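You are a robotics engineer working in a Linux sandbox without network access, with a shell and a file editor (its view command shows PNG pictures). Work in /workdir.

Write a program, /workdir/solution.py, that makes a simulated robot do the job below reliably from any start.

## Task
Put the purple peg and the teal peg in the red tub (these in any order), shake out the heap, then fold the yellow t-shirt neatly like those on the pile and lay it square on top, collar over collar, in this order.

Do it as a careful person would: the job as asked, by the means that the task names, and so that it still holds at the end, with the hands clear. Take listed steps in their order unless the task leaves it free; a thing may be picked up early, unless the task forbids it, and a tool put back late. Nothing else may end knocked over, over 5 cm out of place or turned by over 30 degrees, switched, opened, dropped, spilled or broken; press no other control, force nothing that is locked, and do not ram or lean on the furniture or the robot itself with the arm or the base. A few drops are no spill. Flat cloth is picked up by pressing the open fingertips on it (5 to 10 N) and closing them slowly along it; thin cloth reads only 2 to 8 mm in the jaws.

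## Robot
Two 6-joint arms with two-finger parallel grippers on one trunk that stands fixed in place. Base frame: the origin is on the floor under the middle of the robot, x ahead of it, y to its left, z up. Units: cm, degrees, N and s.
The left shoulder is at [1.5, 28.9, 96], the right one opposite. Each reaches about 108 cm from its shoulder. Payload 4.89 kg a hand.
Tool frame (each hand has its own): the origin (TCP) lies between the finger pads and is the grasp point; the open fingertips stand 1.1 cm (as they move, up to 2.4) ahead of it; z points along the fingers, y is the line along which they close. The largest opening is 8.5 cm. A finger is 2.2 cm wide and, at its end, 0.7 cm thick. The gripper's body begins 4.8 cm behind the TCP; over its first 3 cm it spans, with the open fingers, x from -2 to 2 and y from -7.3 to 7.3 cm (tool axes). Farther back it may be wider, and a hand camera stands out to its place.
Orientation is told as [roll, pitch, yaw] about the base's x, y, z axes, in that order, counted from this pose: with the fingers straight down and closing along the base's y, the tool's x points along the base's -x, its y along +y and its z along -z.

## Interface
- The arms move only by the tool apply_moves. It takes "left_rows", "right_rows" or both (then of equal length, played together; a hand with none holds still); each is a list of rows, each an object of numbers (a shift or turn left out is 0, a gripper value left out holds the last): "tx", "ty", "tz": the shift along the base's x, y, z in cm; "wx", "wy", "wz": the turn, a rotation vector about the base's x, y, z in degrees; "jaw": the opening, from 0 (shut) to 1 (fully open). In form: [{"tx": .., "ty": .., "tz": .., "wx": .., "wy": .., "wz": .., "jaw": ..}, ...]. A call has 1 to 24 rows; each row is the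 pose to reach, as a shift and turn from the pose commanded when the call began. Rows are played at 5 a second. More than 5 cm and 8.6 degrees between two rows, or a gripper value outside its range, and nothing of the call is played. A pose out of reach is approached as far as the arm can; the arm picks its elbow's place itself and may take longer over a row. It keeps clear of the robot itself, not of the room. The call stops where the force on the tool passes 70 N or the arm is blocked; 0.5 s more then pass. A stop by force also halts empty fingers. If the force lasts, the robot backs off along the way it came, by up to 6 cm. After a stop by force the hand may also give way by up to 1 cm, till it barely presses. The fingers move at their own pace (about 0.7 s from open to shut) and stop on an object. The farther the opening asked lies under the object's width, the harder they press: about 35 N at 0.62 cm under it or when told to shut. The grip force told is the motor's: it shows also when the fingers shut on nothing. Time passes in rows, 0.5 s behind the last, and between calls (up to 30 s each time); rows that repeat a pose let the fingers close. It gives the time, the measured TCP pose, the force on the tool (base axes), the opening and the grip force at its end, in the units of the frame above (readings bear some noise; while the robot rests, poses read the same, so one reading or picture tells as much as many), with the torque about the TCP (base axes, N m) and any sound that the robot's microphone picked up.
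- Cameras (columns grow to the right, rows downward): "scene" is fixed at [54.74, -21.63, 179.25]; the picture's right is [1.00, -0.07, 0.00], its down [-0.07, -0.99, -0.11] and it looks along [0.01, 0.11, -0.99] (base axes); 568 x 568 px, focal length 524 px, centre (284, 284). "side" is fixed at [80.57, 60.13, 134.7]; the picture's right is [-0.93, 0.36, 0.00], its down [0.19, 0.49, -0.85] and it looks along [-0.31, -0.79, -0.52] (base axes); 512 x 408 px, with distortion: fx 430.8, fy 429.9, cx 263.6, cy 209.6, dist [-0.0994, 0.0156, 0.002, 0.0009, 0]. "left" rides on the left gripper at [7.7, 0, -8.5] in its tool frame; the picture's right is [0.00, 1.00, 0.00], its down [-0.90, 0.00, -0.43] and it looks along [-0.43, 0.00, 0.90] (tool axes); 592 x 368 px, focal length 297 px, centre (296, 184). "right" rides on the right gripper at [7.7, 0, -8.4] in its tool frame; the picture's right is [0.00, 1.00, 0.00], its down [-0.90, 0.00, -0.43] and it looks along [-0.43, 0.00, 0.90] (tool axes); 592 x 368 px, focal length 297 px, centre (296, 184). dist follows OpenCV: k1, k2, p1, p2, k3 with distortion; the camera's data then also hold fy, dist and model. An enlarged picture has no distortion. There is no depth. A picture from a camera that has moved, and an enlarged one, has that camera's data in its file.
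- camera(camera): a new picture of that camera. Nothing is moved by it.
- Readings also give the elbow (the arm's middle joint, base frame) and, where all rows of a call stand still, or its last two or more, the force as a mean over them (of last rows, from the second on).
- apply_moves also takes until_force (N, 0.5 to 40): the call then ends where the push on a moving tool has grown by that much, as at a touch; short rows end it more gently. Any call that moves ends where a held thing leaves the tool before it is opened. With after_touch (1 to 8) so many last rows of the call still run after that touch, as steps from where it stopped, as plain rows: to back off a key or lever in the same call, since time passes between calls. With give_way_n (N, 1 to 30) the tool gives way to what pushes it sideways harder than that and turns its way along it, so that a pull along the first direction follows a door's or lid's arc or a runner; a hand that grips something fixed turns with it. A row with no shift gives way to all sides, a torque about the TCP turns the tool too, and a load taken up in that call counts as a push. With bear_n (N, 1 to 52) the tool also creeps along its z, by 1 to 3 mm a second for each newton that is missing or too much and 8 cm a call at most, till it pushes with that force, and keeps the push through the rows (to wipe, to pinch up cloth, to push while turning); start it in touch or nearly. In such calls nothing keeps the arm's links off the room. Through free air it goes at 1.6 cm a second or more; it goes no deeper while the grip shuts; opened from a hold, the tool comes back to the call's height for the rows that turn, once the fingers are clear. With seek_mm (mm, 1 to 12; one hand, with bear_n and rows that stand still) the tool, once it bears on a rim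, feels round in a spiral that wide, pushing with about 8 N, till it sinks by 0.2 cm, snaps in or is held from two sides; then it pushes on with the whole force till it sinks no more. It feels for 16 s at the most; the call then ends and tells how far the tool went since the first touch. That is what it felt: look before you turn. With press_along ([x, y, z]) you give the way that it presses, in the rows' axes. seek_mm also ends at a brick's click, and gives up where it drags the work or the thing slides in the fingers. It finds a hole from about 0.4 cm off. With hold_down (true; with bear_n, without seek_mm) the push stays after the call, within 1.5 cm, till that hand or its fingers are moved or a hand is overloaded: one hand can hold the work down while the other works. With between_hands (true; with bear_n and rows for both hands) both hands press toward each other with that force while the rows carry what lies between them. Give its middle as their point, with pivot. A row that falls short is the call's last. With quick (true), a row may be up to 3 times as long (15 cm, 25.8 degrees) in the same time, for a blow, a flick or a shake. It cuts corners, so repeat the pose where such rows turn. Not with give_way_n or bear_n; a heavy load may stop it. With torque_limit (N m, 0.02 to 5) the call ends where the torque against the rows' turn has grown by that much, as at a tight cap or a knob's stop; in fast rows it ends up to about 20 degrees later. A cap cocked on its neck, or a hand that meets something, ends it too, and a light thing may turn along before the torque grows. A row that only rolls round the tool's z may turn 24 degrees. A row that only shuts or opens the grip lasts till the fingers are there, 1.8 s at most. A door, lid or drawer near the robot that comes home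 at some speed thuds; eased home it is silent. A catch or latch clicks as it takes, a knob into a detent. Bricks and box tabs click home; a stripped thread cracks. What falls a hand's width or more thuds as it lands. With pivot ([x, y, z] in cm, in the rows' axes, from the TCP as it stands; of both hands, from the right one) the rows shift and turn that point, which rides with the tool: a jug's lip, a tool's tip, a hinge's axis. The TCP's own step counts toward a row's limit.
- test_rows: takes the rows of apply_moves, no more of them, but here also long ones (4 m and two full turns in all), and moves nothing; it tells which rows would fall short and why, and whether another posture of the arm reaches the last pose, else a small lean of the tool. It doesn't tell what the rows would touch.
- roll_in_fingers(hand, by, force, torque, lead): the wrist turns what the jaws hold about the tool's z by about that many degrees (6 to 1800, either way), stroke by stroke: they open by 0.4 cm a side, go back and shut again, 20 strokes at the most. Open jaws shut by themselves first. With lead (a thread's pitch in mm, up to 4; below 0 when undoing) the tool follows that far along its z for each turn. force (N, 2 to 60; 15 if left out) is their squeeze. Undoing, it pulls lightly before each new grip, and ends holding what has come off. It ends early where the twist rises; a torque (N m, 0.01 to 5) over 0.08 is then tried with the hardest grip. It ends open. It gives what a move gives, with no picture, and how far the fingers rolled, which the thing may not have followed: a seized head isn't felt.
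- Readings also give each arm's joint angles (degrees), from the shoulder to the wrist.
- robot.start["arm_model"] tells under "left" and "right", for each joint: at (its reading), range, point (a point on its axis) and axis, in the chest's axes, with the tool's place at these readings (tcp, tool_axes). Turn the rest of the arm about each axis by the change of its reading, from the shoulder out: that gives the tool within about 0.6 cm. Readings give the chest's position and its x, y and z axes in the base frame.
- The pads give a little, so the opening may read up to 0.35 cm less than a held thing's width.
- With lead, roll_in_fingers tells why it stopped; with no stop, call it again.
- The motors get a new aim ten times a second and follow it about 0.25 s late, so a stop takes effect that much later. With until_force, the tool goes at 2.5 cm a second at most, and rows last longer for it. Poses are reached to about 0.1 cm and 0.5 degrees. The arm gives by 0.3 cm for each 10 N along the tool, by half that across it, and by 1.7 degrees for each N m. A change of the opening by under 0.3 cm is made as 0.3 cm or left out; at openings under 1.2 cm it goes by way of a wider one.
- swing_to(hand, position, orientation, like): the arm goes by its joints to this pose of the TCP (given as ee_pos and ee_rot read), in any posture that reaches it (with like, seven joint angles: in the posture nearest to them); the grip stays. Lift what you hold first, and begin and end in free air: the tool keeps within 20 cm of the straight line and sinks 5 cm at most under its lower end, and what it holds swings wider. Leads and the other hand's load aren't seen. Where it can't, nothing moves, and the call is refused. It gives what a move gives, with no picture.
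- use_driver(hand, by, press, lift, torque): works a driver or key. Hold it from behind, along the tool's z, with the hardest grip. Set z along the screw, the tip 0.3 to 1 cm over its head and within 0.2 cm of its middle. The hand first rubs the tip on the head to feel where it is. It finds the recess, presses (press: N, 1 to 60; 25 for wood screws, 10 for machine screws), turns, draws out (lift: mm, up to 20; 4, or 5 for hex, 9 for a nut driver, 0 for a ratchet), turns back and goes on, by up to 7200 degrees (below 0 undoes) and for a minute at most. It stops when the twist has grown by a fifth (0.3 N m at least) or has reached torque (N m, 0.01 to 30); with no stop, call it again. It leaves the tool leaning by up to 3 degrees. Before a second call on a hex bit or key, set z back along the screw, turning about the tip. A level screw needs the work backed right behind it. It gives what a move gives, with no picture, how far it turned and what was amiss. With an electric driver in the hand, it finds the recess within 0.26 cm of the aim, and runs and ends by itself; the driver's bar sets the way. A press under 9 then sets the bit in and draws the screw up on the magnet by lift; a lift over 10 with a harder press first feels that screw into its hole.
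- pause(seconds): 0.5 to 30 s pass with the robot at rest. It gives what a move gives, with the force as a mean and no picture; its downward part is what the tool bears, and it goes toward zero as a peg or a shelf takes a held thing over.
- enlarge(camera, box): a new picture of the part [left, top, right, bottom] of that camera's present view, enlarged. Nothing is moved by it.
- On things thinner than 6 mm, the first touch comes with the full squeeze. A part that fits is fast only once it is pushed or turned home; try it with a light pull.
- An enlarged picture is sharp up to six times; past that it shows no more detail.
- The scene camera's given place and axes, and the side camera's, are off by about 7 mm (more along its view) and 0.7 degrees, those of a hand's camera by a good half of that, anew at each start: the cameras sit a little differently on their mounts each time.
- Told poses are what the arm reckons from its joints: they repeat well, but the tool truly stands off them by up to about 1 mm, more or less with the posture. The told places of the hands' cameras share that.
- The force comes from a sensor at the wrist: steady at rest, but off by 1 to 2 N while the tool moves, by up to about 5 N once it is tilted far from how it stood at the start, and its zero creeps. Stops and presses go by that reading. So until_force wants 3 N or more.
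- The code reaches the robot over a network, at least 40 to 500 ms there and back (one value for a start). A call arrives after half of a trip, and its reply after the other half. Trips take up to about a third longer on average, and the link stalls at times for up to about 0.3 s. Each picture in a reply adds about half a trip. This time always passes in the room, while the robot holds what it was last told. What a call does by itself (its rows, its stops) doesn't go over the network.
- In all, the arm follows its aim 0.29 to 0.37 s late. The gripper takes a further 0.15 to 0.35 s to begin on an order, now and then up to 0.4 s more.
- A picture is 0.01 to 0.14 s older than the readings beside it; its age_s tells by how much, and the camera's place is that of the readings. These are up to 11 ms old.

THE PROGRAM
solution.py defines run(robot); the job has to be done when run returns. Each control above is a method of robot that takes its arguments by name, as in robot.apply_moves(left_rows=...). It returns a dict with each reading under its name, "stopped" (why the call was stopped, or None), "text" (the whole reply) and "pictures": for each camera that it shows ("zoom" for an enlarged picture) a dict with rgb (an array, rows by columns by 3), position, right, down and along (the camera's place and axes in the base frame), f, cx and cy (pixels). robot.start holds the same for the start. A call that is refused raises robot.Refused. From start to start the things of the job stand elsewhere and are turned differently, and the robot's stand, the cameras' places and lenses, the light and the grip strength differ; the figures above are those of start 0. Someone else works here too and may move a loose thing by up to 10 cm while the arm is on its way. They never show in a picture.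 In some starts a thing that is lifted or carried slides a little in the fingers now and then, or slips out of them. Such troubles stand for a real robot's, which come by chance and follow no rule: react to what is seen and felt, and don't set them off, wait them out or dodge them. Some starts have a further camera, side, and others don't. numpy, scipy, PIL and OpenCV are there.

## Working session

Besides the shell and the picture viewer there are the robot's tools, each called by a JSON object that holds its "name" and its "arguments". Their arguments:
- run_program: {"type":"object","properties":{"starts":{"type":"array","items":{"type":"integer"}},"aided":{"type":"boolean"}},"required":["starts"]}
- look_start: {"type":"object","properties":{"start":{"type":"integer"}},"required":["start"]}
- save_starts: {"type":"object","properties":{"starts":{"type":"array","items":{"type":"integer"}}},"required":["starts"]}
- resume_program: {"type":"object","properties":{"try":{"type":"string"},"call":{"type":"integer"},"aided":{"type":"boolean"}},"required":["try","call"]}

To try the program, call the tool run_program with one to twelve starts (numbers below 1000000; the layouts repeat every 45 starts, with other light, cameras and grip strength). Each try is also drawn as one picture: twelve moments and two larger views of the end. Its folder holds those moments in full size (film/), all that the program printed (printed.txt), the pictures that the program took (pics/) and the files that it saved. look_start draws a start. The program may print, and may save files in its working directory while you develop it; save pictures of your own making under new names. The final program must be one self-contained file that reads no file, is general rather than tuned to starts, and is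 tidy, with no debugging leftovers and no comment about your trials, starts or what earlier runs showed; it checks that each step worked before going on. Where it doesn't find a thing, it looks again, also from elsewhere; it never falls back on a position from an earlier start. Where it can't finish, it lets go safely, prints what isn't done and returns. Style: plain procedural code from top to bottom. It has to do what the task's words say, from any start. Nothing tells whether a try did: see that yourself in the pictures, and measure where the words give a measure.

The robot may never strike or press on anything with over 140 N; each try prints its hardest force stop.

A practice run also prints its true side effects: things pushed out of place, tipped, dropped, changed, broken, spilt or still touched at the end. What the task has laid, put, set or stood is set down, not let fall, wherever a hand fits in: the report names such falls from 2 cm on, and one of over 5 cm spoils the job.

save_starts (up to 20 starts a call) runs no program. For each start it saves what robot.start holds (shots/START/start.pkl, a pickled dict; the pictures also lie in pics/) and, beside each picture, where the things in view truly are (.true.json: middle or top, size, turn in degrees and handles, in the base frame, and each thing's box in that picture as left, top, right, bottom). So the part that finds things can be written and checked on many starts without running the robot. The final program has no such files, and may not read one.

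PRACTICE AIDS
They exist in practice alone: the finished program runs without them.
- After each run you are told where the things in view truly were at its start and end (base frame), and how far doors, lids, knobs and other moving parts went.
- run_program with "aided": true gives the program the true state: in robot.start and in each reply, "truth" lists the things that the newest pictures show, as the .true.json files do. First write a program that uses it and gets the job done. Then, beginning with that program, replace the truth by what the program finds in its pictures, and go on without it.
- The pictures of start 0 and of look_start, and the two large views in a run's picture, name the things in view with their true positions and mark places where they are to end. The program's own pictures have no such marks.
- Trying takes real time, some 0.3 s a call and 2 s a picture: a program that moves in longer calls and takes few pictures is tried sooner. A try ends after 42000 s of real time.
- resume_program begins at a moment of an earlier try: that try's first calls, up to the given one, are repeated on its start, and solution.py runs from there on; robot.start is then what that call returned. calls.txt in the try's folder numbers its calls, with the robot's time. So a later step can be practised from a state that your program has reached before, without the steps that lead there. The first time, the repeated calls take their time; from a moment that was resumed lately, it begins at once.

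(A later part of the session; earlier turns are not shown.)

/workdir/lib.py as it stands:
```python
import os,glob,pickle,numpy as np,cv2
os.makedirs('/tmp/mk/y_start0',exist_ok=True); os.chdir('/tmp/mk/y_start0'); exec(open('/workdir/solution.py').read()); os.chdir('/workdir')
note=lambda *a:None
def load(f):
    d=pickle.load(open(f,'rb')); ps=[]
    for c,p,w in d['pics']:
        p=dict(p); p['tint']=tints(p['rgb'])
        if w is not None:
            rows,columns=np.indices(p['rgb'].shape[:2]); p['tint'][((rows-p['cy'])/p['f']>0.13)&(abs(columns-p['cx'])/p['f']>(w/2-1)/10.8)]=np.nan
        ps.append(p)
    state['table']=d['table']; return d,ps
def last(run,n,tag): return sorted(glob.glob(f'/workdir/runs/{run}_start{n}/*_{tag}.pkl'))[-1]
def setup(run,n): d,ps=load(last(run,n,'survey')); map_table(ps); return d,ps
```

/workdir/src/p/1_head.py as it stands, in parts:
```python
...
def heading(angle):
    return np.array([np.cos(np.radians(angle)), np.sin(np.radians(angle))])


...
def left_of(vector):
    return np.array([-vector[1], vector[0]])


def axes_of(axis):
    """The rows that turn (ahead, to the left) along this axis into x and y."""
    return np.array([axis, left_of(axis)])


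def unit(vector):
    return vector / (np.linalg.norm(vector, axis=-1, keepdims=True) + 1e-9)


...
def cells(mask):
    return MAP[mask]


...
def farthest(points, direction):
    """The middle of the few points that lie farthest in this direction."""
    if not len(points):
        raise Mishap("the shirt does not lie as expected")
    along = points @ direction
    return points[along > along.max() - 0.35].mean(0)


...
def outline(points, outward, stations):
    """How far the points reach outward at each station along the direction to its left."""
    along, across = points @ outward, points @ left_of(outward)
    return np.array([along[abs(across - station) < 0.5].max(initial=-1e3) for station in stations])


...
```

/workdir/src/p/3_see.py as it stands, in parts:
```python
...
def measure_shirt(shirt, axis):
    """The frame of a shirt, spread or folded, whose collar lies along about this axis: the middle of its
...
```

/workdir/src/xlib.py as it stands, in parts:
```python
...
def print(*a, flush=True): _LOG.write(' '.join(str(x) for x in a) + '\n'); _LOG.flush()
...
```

```bash
cd /workdir; cat > /tmp/nk2.py <<'E'
import sys,re
exec(open('/workdir/lib.py').read())
np.set_printoptions(precision=1,suppress=True,linewidth=220,floatmode='fixed')
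def M(f):
    d=pickle.load(open(f,'rb')); return np.unpackbits(d['mask']).reshape(480,600)>0,d['truth']['yellow t-shirt'],d
A=[]
for run in sys.argv[1].split(','):
 for dn in sorted(glob.glob(f'/workdir/runs/{run}_start*')):
  n=dn.split('start')[-1]; G=lambda t:sorted(glob.glob(dn+f'/*_{t}.pkl')); ls=G('laid')
  if not ls or len(G('side'))!=2: continue
  m,t,d=M(G('lay2')[-1]); fr=measure_shirt(m,heading(0)); R=axes_of(fr['axis']); lf=left_of(fr['axis']); o=fr['origin']
  N=lambda t:(R@(t['neck'][:2]-o))[1]
  P=(cells(m)-o)@R.T; up=P[P[:,0]>fr['length']/2]
  tipL=farthest(up,unit(np.array([.3,1]))); tipR=farthest(up,unit(np.array([.3,-1])))
  areaL=(up[:,1]>10).sum()/16; areaR=(up[:,1]<-10).sum()/16
  st=fr['length']*np.linspace(.72,.88,5)
  m1,t1,_=M(G('side')[0]); m2,t2,_=M(G('side')[1])
  E=lambda m,s:np.median(outline(cells(m)-o,s*lf,-s*st))
  L=open(dn+'/log.txt').read(); sd=re.findall(r'\nside (\w+) \{left.*?\} \[(.*?)\] <(.*?)>',L)
  ln=[]
  for s,(h,p,a) in zip((1,-1),sd[:2]):
      p=np.array(p.split(),float); ow=heading(float(a)); q=o+.8*fr['length']*fr['axis']; ln.append((p-q)@ow/(ow@lf*s))
  row=[*fr['sides'],tipL[0]-fr['length'],tipR[0]-fr['length'],areaL/10,areaR/10,fr['length'],fr['width'],*ln,E(m1,1),E(m2,1),E(m2,-1),N(t),N(t1),N(t2),int(run)]
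  A.append(row); print(run,n.ljust(3),np.array(row))
A=np.array(A); np.save('/tmp/nk2.npy',A); print(A.mean(0),'\n',A.std(0))
E
python3 /tmp/nk2.py 018,019,020,021
```

```text
018 363 [18.9 19.7 -6.3 -8.7 14.1 14.5 41.1 31.8  9.2  7.8  7.6  7.6  7.9  0.7  0.7  0.6 18.0]
018 368 [24.4 22.0 -9.9 -8.4 17.9 16.6 43.3 31.2  9.1  7.3  9.2  9.2  7.8  1.0  1.0  0.9 18.0]
018 369 [ 23.9  22.4 -10.6  -8.9  16.8  16.0  43.7  30.9   9.0   7.8   8.7   8.7   8.1   0.4   1.3   1.3  18.0]
018 371 [24.0 21.5 -9.8 -8.4 17.8 14.8 42.9 31.2  9.0  8.0  8.0  8.0  9.2  1.2  1.5  1.4 18.0]
018 373 [22.9 21.4 -9.3 -8.6 15.7 14.1 42.0 31.0  9.1  7.5  8.8  8.8  8.5  0.2  0.4  0.3 18.0]
018 376 [20.3 19.5 -7.4 -9.0 15.6 14.6 43.0 32.0  9.6  8.7  7.5  7.5  8.2  0.3 -0.0 -0.1 18.0]
018 377 [24.3 22.2 -9.6 -8.4 18.0 16.1 43.1 30.8  8.9  7.2  8.8  8.8  7.8  0.6  0.6  0.5 18.0]
018 380 [ 24.5  23.2 -11.0  -9.8  17.8  16.4  41.9  31.0   9.2   7.5   8.6   8.6   9.0   1.3   1.3   1.0  18.0]
018 385 [21.4 22.6 -8.2 -9.3 14.4 16.3 44.0 31.0  9.5  6.4  9.7  9.7  6.6  1.0  1.0  0.9 18.0]
018 386 [ 21.9  19.3 -11.4  -8.5  15.2  14.2  42.1  31.6   9.0   8.3   8.0   7.7   9.3   1.2   1.2   1.1  18.0]
018 389 [19.6 20.5 -6.4 -9.5 14.4 15.2 41.6 31.6  9.6  6.6  8.9  8.9  6.4  0.7  0.7  0.7 18.0]
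019 406 [ 24.7  22.4 -10.0  -9.5  18.5  15.8  43.6  31.6   9.9   7.0   8.9   9.4   7.1   0.7   0.8   0.8  19.0]
019 407 [ 20.5  20.5  -7.0 -10.6  13.1  12.5  41.7  29.9  10.3   6.2  10.0  10.0   7.0  -0.1   0.2   0.2  19.0]
019 408 [18.9 19.1 -6.7 -9.0 13.6 13.5 41.8 31.5 10.6  6.8  9.6  9.6  5.9 -0.1  0.2  0.1 19.0]
019 409 [19.9 22.9 -7.9 -9.3 13.9 16.8 41.8 31.2 10.4  5.9 10.2 10.4  6.2  1.1  1.2  1.0 19.0]
019 416 [18.9 23.1 -6.5 -9.1 13.1 17.8 43.1 31.0 10.6  5.1 10.9 11.9  4.9  0.7  0.8  1.1 19.0]
019 420 [24.3 23.7 -9.4 -8.7 18.1 18.3 42.7 31.8  9.8  6.7  9.3  9.1  7.4  0.7  0.9  0.8 19.0]
019 424 [22.4 19.5 -9.7 -9.5 14.0 12.3 41.8 29.3  9.9  5.9 10.4 10.4  5.9  0.2  0.4  0.5 19.0]
019 426 [ 24.8  23.0 -10.9 -10.0  18.8  17.1  44.0  31.3   9.8   6.8   9.1   9.1   7.4   1.5   1.8   1.8  19.0]
019 431 [18.9 18.8 -7.8 -7.5 13.6 13.8 42.5 31.3 10.6  6.9  9.4  9.4  7.0  1.6  1.6  1.7 19.0]
019 434 [21.1 19.7 -9.5 -7.9 15.7 14.6 42.8 32.0 10.4  6.9  9.7  9.7  7.4  0.2  0.2  0.1 19.0]
020 30  [19.1 20.2 -5.6 -6.9 14.0 15.2 42.2 31.9 10.0  7.0  9.6  9.8  6.6  0.3  0.5  0.8 20.0]
020 31  [ 23.8  19.2 -10.8  -6.8  17.1  13.8  40.3  32.2   9.5   7.8   8.3   8.1   7.8   1.0   1.2   0.9  20.0]
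020 32  [21.7 22.9 -8.2 -9.4 14.8 16.6 43.4 31.1  9.8  6.5  9.7  9.7  6.7  1.2  1.3  1.2 20.0]
020 33  [20.4 22.6 -8.8 -8.7 13.6 16.6 43.5 31.0  9.9  6.4  9.6  9.6  6.8  0.5  0.6  0.5 20.0]
020 34  [ 20.7  20.4 -12.7  -9.0  13.6  14.4  41.2  31.7  10.3   5.7  10.4  10.4   6.8   1.9   1.9   1.6  20.0]
020 453 [20.5 19.3 -9.0 -7.4 15.3 14.8 42.8 31.9  9.9  6.8  9.8  9.9  6.0  0.6  1.0  0.9 20.0]
020 461 [24.7 22.3 -9.9 -7.7 18.3 16.2 42.4 31.4  9.3  6.8  9.0  8.9  7.4  1.5  1.5  1.3 20.0]
020 463 [22.4 20.6 -9.0 -9.8 15.0 13.1 43.6 30.9  9.6  7.1  9.1  9.1  8.4  0.3  0.5  0.4 20.0]
020 471 [23.7 22.1 -8.5 -7.6 17.0 16.4 41.9 30.9  9.2  6.7  8.9  8.7  6.5  1.0  1.0  0.9 20.0]
020 475 [ 20.0  20.7  -8.1 -10.7  11.9  12.4  42.0  30.2   9.9   6.7  10.3  11.5   6.0   0.4   0.7   0.7  20.0]
020 476 [20.0 19.3 -8.8 -6.8 14.3 14.5 42.5 31.8 10.1  7.5  9.0  9.2  7.0  0.1  0.1  0.4 20.0]
021 497 [19.6 20.4 -7.2 -9.7 12.8 12.3 41.7 30.3  9.9  7.2  8.9  8.7  7.9  0.0  0.1  0.0 21.0]
021 498 [ 21.9  19.7 -11.1 -10.1  15.5  14.0  43.0  31.6   9.7   7.4   9.3   9.3   6.7  -0.4  -0.2  -0.1  21.0]
021 506 [21.0 22.5 -7.4 -8.1 14.7 16.6 42.3 31.2  9.6  6.0 10.2 10.7  6.0  1.2  1.3  1.4 21.0]
021 514 [20.6 22.0 -8.1 -7.9 13.9 15.9 42.9 31.0  9.8  6.6  9.8  9.8  7.4  1.4  1.4  1.3 21.0]
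021 516 [ 23.3  21.8  -9.2 -11.0  16.1  14.7  43.4  30.9   9.5   6.7   9.6   9.6   8.0   0.5   0.7   0.5  21.0]
021 520 [21.9 23.2 -7.3 -8.2 15.9 17.7 43.0 31.7  9.6  6.3 10.3 10.3  7.0  1.4  1.6  1.8 21.0]
021 524 [ 18.4  20.7  -6.6 -10.9  13.5  15.8  42.8  31.5  10.0   6.5  10.7  12.7   7.0   0.2   0.3   0.2  21.0]
021 525 [18.5 21.5 -7.5 -7.2 13.4 16.8 43.0 31.9 10.1  6.9  9.3  9.4  6.2  0.5  0.5  0.5 21.0]
021 526 [21.1 19.4 -9.7 -6.8 15.9 14.3 42.2 32.0  9.6  7.4  8.6  8.6  6.9  0.9  0.9  0.8 21.0]
021 528 [22.0 22.3 -8.2 -8.3 15.4 16.4 43.7 30.7  9.6  6.2  9.7  9.7  6.8  1.4  1.4  1.2 21.0]
021 529 [ 24.2  22.1 -11.0 -10.5  17.5  16.0  43.7  31.6   9.7   7.3   5.4   5.1   9.4   1.3   1.0   1.0  21.0]
[21.6 21.2 -8.8 -8.8 15.3 15.3 42.6 31.3  9.7  6.9  9.2  9.3  7.2  0.8  0.9  0.8 19.5] 
 [2.0 1.4 1.6 1.1 1.8 1.5 0.8 0.6 0.5 0.7 1.0 1.2 1.0 0.5 0.5 0.5 1.1]
```

```bash
cd /workdir; cat > /tmp/nk3.py <<'E'
import numpy as np,itertools
np.set_printoptions(precision=2,suppress=True,linewidth=220)
A=np.load('/tmp/nk2.npy'); A=A[:-1]
names='sL sR tL tR aL aR len wid lnL lnR eL1 eL2 eR n0 n1 n2 run'.split(); D=dict(zip(names,A.T))
D['xL']=D['eL1']-D['lnL']; D['xR']=D['eR']-D['lnR']; D['off']=D['n2']-(D['eL2']-D['eR'])/2; D['W']=D['eL2']+D['eR']; D['dS']=D['sL']-D['sR']; D['dA']=D['aL']-D['aR']
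def fit(y,fs):
    X=np.c_[tuple([np.ones(len(A))]+[D[f]-D[f].mean() for f in fs])]; w=np.linalg.lstsq(X,D[y],rcond=None)[0]; H=np.diag(X@np.linalg.pinv(X)); return ((D[y]-X@w)/(1-H)).std(),w
for y,F in (('xL','sL sR tL tR aL aR len wid dS dA'),('xR','sL sR tL tR aL aR len wid dS dA xL'),('n2','sL sR tL tR aL aR len wid dS dA'),('off','sL sR tL tR aL aR len wid dS dA xL'),('W','sL sR tL tR aL aR len wid dS dA xL')):
    print(y,'mean %.2f sd %.2f'%(D[y].mean(),D[y].std()))
    for k in (1,2,3):
        r=sorted([(fit(y,fs)[0],fs) for fs in itertools.combinations(F.split(),k)])[:2]
        for s,fs in r: print('   %.2f'%s,fs,fit(y,fs)[1])
E
python3 /tmp/nk3.py; python3 view.py 4 7 28 lay2,side 021 529,524; grep -h "^side\|^excess" runs/021_start529/log.txt; grep -A12 "^side left" runs/021_start529/log.txt | cut -c1-230
```

```text
xL mean -0.41 sd 0.61
   0.57 ('sR',) [-0.41  0.19]
   0.57 ('wid',) [-0.41 -0.46]
   0.52 ('aR', 'wid') [-0.41  0.17 -0.58]
   0.52 ('wid', 'dA') [-0.41 -0.46 -0.13]
   0.48 ('sL', 'aL', 'aR') [-0.41  0.42 -0.55  0.23]
   0.48 ('sL', 'aL', 'dA') [-0.41  0.42 -0.32 -0.23]
xR mean 0.27 sd 0.63
   0.58 ('sL',) [0.27 0.14]
   0.60 ('sR',) [0.27 0.17]
   0.57 ('sL', 'tR') [ 0.27  0.14 -0.16]
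   0.57 ('sR', 'dA') [0.27 0.22 0.12]
   0.57 ('sR', 'tL', 'aR') [ 0.27  0.34 -0.12 -0.2 ]
   0.57 ('sL', 'sR', 'tR') [ 0.27  0.12  0.08 -0.14]
n2 mean 0.81 sd 0.50
   0.46 ('aR',) [0.81 0.15]
   0.48 ('sR',) [0.81 0.15]
   0.45 ('sR', 'tR') [0.81 0.18 0.16]
   0.46 ('tL', 'aR') [ 0.81 -0.08  0.16]
   0.44 ('sL', 'tR', 'dA') [ 0.81  0.18  0.13 -0.17]
   0.45 ('sR', 'tL', 'tR') [ 0.81  0.17 -0.07  0.16]
off mean -0.33 sd 1.02
   0.85 ('aL',) [-0.33  0.35]
   0.88 ('sL',) [-0.33  0.29]
   0.73 ('sL', 'xL') [-0.33  0.31 -0.82]
   0.77 ('aL', 'xL') [-0.33  0.31 -0.62]
   0.72 ('sL', 'tR', 'xL') [-0.33  0.31  0.16 -0.74]
   0.73 ('sL', 'dA', 'xL') [-0.33  0.38 -0.12 -0.97]
W mean 16.60 sd 0.81
   0.74 ('xL',) [16.6   0.67]
   0.76 ('tR',) [16.6  -0.34]
   0.69 ('tR', 'xL') [16.6  -0.26  0.54]
   0.74 ('dA', 'xL') [16.6   0.06  0.74]
   0.70 ('tR', 'aL', 'xL') [16.6  -0.26  0.03  0.55]
   0.70 ('tR', 'len', 'xL') [16.6  -0.25  0.04  0.53]
side left {left:[89.7 13.7] right:[62.4 -0.7]} [60.9 -8.4] <104.0>
side left {} [60.9 -8.4] <104.0>
excess -0.333 -1.2
side right {left:[ 67.3 -30.2] right:[ 97.8 -31.3]} [ 63.5 -22.7] <-80.0>
side right {} [ 63.5 -22.7] <-80.0>
excess -0.06953 1.2
side left {left:[89.7 13.7] right:[62.4 -0.7]} [60.9 -8.4] <104.0>
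  . travel<pinch n15  clk 162.8 real 2446 | [90.3 13.8 77.  53.9 23.6 32.2] F[0.1 0.4 0.1] w4.20 | [62.8 -1.3 76.3 13.7 11.6  2.7] F[0.1 0.  0.4] w4.20  
  . pinch<pinch_edge n3 {until_force:28} clk 164.5 real 2475 | [90.3 13.8 74.8 53.9 23.7 32.2] F[0.2 0.4 2.9] w4.20 | [62.9 -1.3 74.1 13.8 11.7  2.6] F[-0.5 -0.1  6.6] w4.25  
  . pinch<pinch_edge n5  clk 171.5 real 2733 | [90.5 12.2 74.9 54.2 23.3 32.6] F[0.3 0.9 4.1] w0.35 | [63.2 -2.7 74.4 13.7 12.   2.9] F[ 0.2 -0.1  3.9] w0.33  
  . carry_over<fold_side n14  clk 175.2 real 2859 | [ 96.3 -11.1  75.9  54.   31.9 -18.5] F[ 0.8  0.5 -1. ] w0.33 | [ 65.6 -12.4  75.5  13.6  -2.7  11.6] F[-0.4  0.1  0.1] w0.33  
  . release<carry_over n1  clk 176.8 real 2925 | [ 96.3 -11.1  75.9  54.   31.9 -18.5] F[ 1.1 -0.2 -0.2] w3.00 | [ 65.6 -12.3  75.5  13.6  -2.7  11.6] F[-0.4  0.  -0.2] w3.00  
  . release<carry_over n4  clk 178.5 real 2979 | [ 95.5 -13.8  80.9  54.1  31.9 -23.5] F[ 1.   0.2 -1.8] w3.05 | [ 66.5 -16.2  80.5  13.5  -2.7  11.6] F[ 0.3  0.2 -0.1] w3.00  
  . travel<look n14  clk 182.5 real 3039 | [ 68.8  -1.8 122.4 -33.    7.5  -4.8] F[ 0.4 -0.3 -0.2] w8.53 | [ 68.8 -21.3 122.4  32.5   7.5   4.9] F[-0.5  0.   0.1] w8.53  
TRUTH side {centre:[85.2 -15 74.8] top_z:78.6 own_corners:[[66.2 -28.9 75.6] [66.6 -16.8 75.2] [94.9 -10.8 75.9] [97.4 -28.8 75.4]] lies_open:0.65 neck:[103.9 -7.2 74.2]}
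side left {} [60.9 -8.4] <104.0>
excess -0.333 -1.2
side right {left:[ 67.3 -30.2] right:[ 97.8 -31.3]} [ 63.5 -22.7] <-80.0>
  . travel<pinch n14  clk 186.9 real 3063 | [ 67.5 -29.5  76.5   0.2  11.9  -0.2] F[ 0.5 -0.2  0.7] w4.25 | [ 97.9 -30.8  76.2   9.6   8.2   1.5] F[-0.2 -0.1  0.4] w4.15  
  . pinch<pinch_edge n3 {until_force:28} clk 188.7 real 3108 | [ 67.5 -29.5  74.3   0.2  12.   -0.2] F[0.1 0.1 3.9] w4.25 | [ 97.9 -30.8  74.2   9.6   8.2   1.6] F[-1.1  0.   5.7] w4.20  
  . pinch<pinch_edge n5  clk 195.7 real 3344 | [ 67.2 -28.   74.4   0.2  12.1   0. ] F[0.3 0.4 3.2] w0.28 | [ 97.6 -29.4  74.4   9.5   8.1   1.5] F[ 0.2 -0.6  5. ] w0.28  
  . carry_over<fold_side n14  clk 199.4 real 3484 | [ 65.2 -16.7  75.7   0.1   1.8 -11.7] F[ 0.3 -0.6  0. ] w0.28 | [93.5 -6.  76.2  9.8 12.4 -7. ] F[0.  0.1 1.1] w0.25  
  . release<carry_over n1  clk 201 real 3540 | [ 65.2 -16.7  75.7   0.1   1.8 -11.6] F[ 0.3 -0.8 -0.2] w3.00 | [93.5 -6.1 76.2  9.8 12.3 -7. ] F[ 0.5 -0.1  0.7] w2.95  
  . release<carry_over n4  clk 202.7 real 3581 | [ 64.5 -12.8  80.7   0.1   1.9 -11.8] F[ 0.5 -0.2 -1.3] w3.00 | [92.8 -2.2 81.2  9.6 17.  -6.8] F[0.3 0.1 0.4] w2.95  
  . travel<look n16  clk 206.9 real 3595 | [ 66.   -5.6 123.  -33.    9.9  -6.4] F[ 0.5  0.3 -0.3] w8.53 | [ 68.9 -26.8 122.3  32.6   7.6   4.8] F[-0.1  0.4  0.1] w8.53  
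TRUTH side {centre:[84.5 -12.4 75.1] top_z:77.8 own_corners:[[63.4 -14.8 75.2] [65.8 -15.9 74.9] [94.7 -10.6 75.3] [93.3 -6.9 75.1]] lies_open:0.44 neck:[103.9 -7.2 74.3]}
side right {} [ 63.5 -22.7] <-80.0>
excess -0.06953 1.2
```

View /workdir/pics/m.png

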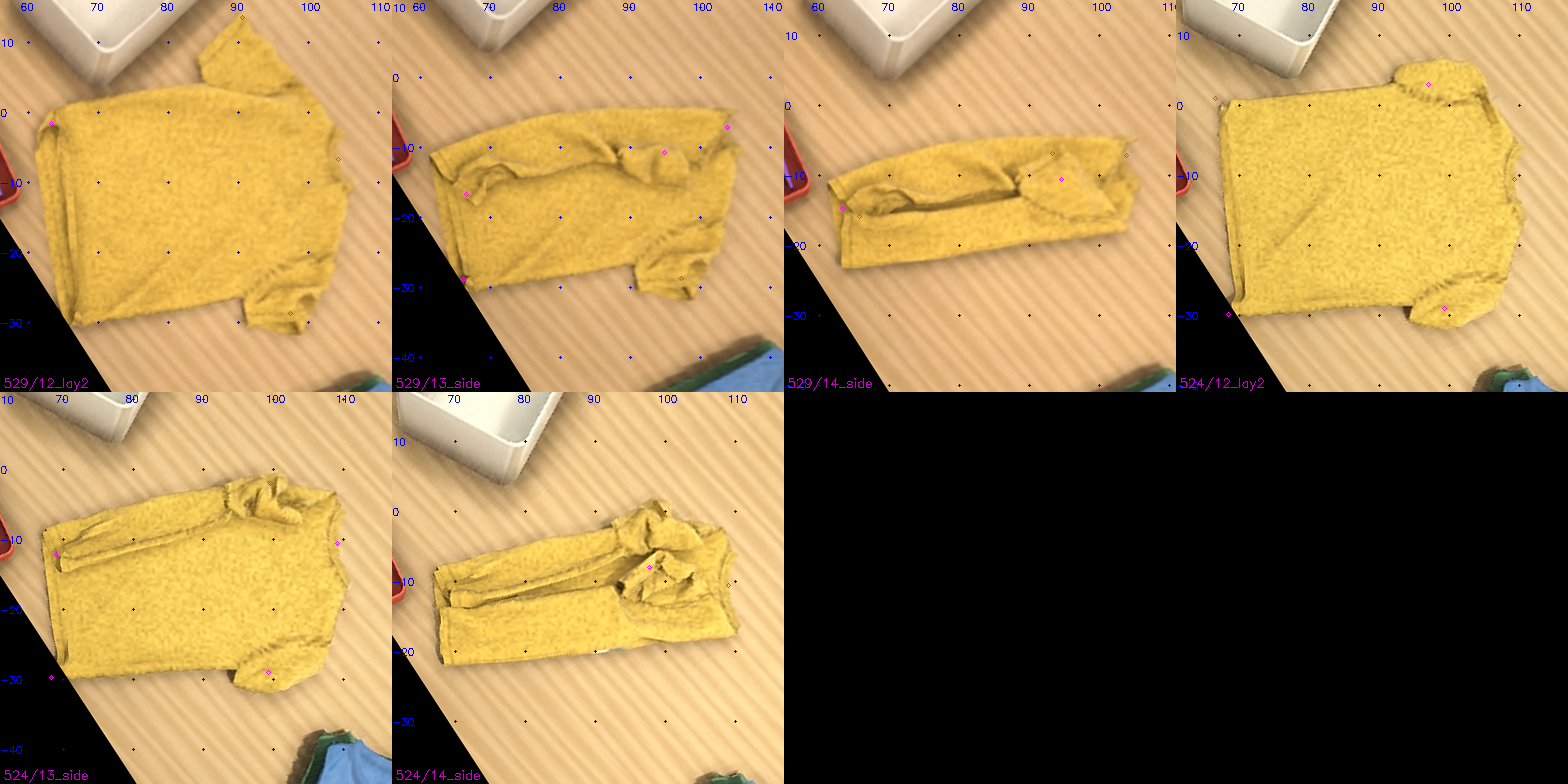

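```bash
cd /workdir; ls; wc -l src/p/*; cat src/p/1_head.py
```

```text
bak
build.sh
chain.py
col.py
fit2.py
fitcol.py
layouts.pkl
lib.py
mk.sh
mock.py
mock0.py
mockall.sh
mont.py
ortho.py
pics
runs
score.py
shots
solution.py
src
start0
sub.py
tab.py
view.py
  189 src/p/1_head.py
  252 src/p/2_arm.py
  272 src/p/3_see.py
  116 src/p/4_pegs.py
  622 src/p/5_cloth.py
 1451 total
"""Put two pegs in a tub, then shake out a t-shirt, fold it and lay it on a pile.

Units are cm, degrees and N, in the robot's base frame. The pose of a hand is the
vector [x, y, z, yaw, lean_x, lean_y, opening]: where its shut fingertips are, its
roll about the fingers, which way and how far the fingers lean from straight down,
and the gap between the jaws.
"""
import cv2
import numpy as np
from scipy import ndimage
from scipy.spatial.transform import Rotation

HANDS = ("left", "right")
SIDE = {"left": 1, "right": -1}
FULL_OPENING = 8.5
FINGER_LENGTH = 2.4          # from the TCP to the shut fingertips
FINGERS_DOWN = np.diag([-1.0, 1.0, -1.0])

# The arms: the foot of each, the link lengths, and how far the wrist may be from the foot.
ARM_FOOT = {"left": np.array([6.0, 42.0, 96.0]), "right": np.array([6.0, -42.0, 96.0])}
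UPPER_ARM, FOREARM, WRIST_OFFSET, WRIST_LINK, TOOL_LENGTH = 42.5, 39.2, 13.4, 10.0, 26.6
MAX_STRETCH = 80.4
MAX_ROLL = 165.0
MAX_REACH = 105.5            # of the fingertips, near the table

# Balls that cover an arm. Each row: the share of the upper arm and of the forearm, then cm
# inward, along the wrist link, and along the tool's z, x and y, and last the radius.
BALLS = np.array(
    [[share, 0, 13.8, 0, 0, 0, 0, 9.5] for share in (0.5, 0.75, 1)]
    + [[1, 0, 1, 0, 0, 0, 0, 9.0]]
    + [[1, share, 1, 0, 0, 0, 0, 5.5] for share in (0.25, 0.45, 0.65, 0.85)]
    + [[1, 1, inward, 0, 0, 0, 0, 4.5] for inward in (-1, 6)]
    + [[1, 1, 13.4, link, 0, 0, 0, 5.7] for link in (-3, 1, 5)]
    + [[1, 1, 13.4, 10, along, 0, 0, 4.5] for along in (-3, 0.5, 4, 8, 12, 15.5)]
    + [[1, 1, 13.4, 10, 15.7, 7.7, 0, 3.3]]
    + [[1, 1, 13.4, 10, 18.8, 0, jaw, 2.7] for jaw in (-1, 1)]
    + [[1, 1, 13.4, 10, 24.4, 0, jaw, 1.0] for jaw in (-0.75, 0.75)])
LOW_BALLS = slice(6, None)   # those that can come near the table

# The map of the table top, indexed by x and y.
CELL = 0.25
MAP_CORNER = np.array([20.0, -85.0])
MAP = np.stack(np.meshgrid(np.arange(480), np.arange(600), indexing="ij"), -1) * CELL + MAP_CORNER

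CRUISE = 15.0                # height over the table at which empty hands cross it
RIM_HEIGHT = 8.5             # of the tall things on the table
RIM_MARGIN = 0.5             # how far a rim may stand out beyond where it is seen
ELBOW_ROOM = 5.5             # how far a pinching hand wants to be from a rim
HELD_WIDTH = 0.08            # shut jaws that read more than this hold something
THICKEST_CLOTH = 1.9         # and cloth reads less than this

# Pinching cloth.
HEAP_OPENING = 5.5           # of the jaws, for a heap
EDGE_OPENING = 4.2           # for a flat edge
FOLD_OPENING = 5.0           # for the thick edge of a folded shirt
EDGE_CLEARANCE = 1.5         # how far outside a cloth's edge the outer finger comes down
EDGE_BITE = EDGE_OPENING - EDGE_CLEARANCE
EDGE_FOLLOW = 0.7            # the share of a finger's stroke by which the hand follows it inward

# Shaking out.
SLEEVE_DROP = 28.0           # how far the shirt hangs down from its sleeves
HEM_DROP = 39.5              # and from its hem
SWING_REACH = 36.0           # how far past the hem's place the hands swing

# Folding.
FOLD_ARCH = 0.8              # the height of a carried edge's way, as a share of half its span
FOLD_LEAN = 12.0             # of the hands as they lay an edge down
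WIDTH_MARGIN = -0.3          # what is added to the pile's width to space the folds, which spread
LENGTH_MARGIN = 0.8          # and to its length
TAPER = 1.5                  # how much farther in each side is folded at the hem than at the collar
FOLD_CREEPS = (0.45, -0.25)  # how far the left and the right fold creep in past their lines
COLLAR_SHIFT = 1.3           # turning the shirt shears its layers; the folds are set off to the left
HEM_SHIFT = 1.0              # by this much at the collar and at the hem, so that they end up centred

# Turning the folded shirt front up.
STICKING_OUT = 3.3           # a corner that lies this far outside its place is tucked in first
LAY_DRAG = 3.0               # how far it is drawn along the table as it is laid down
LAY_LEAN = 15.0              # of the hands as they do so
FLIP_ANGLES = (125, 130, 135, 140, 145)  # directions for its collar then, the best first

# Drawing it onto the pile.
CORNER_PITCH = 32.0          # the lean of the hand as it pinches the corner
DRAG_PITCH = 16.0            # and as it draws
DRAG_REACH = 108.8           # of the fingertips, above the pile
DRAG_LIFT = 10.5             # how high over the pile the corner is carried
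DRAG_DESCENT = 1.6           # the slope at which it comes down
DRAG_CENTRE = 2.5            # how far toward the collar from the shirt's middle its friction acts
DRAG_SPREAD = 8.0            # the mean distance of the friction from there
LOOK_DISTANCE = 17.0         # how far before the goal the trailing shirt is looked at
HEADING_AIM = -3.5           # the trailing error at which it ends straight
TURN_PER_SWERVE = 3.9        # degrees that it turns for each cm by which the way is bent
SWERVES = (-1.5, 5.5)        # the most by which it is bent outward and inward
OVERSHOOT = np.array([1.4, 0.7])  # how far the shirt lags behind the hand: ahead, to the left
CRAMPED_OVERSHOOT = 0.3      # and ahead, where the way runs along the end of the arm's reach

# Squaring it up there.
PLEAT_SLACK = 1.6            # how far a pinching hand draws back before the cloth follows
LEAST_TUGS = (0.8, 1.3, 1.6) # the shortest pull that is worth a first, a second and a third tug
LONGEST_TUG = 6.0
CORNER_ROUNDING = np.array([0.2, 1.4])  # how far a soft corner lies inside its edges: ahead, aside
PILE_ROUNDING = 0.7          # how far the pile's edges bulge beyond its top
COLLAR_STAND = 1.4           # how far a collar stands out beyond the shoulders
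TOLERANCE = 2.5              # how far an edge may lie off the pile's

state = {}


class Mishap(Exception):
    """A step went wrong in a way that a new attempt may mend."""


class Missed(Mishap):
    """A pinch failed and left the shirt much as it lay."""


class GiveUp(Exception):
    """The job cannot be finished."""


# ---------------------------------------------------------------- plane geometry

def heading(angle):
    return np.array([np.cos(np.radians(angle)), np.sin(np.radians(angle))])


def angle_of(vector):
    return np.degrees(np.arctan2(vector[1], vector[0]))


def left_of(vector):
    return np.array([-vector[1], vector[0]])


def axes_of(axis):
    """The rows that turn (ahead, to the left) along this axis into x and y."""
    return np.array([axis, left_of(axis)])


def unit(vector):
    return vector / (np.linalg.norm(vector, axis=-1, keepdims=True) + 1e-9)


def wrap(angle, period=360.0):
    return (angle + period / 2) % period - period / 2


def cells(mask):
    return MAP[mask]


def map_value(layer, points):
    index = np.rint((np.asarray(points)[..., :2] - MAP_CORNER) / CELL).astype(int)
    return layer[np.clip(index[..., 0], 0, layer.shape[0] - 1), np.clip(index[..., 1], 0, layer.shape[1] - 1)]


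def farthest(points, direction):
    """The middle of the few points that lie farthest in this direction."""
    if not len(points):
        raise Mishap("the shirt does not lie as expected")
    along = points @ direction
    return points[along > along.max() - 0.35].mean(0)


def rectangle(points):
    """The smallest rectangle round the points: middle, long axis, length and width."""
    middle, (first, second), angle = cv2.minAreaRect(points.astype(np.float32))
    axis = heading(angle if first >= second else angle + 90)
    return {"middle": np.array(middle), "axis": axis, "length": max(first, second), "width": min(first, second)}


def outline(points, outward, stations):
    """How far the points reach outward at each station along the direction to its left."""
    along, across = points @ outward, points @ left_of(outward)
    return np.array([along[abs(across - station) < 0.5].max(initial=-1e3) for station in stations])


def edge_line(points, outward, one_end, other_end):
    """The straight edge on the outward side, between two points: a point of it and its normal."""
    stations = np.linspace(one_end @ left_of(outward), other_end @ left_of(outward), 33)
    reach = outline(points, outward, stations)
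    along = stations - stations[16]
    slope = np.median((reach[16:] - reach[:17]) / (along[16:] - along[:17]))
    offset = np.median(reach - slope * along)
    on_line = abs(reach - offset - slope * along) < 0.5
    if on_line.sum() > 12:
        slope, offset = np.polyfit(along[on_line], reach[on_line], 1)
    return offset * outward + stations[16] * left_of(outward), unit(outward - slope * left_of(outward))
```

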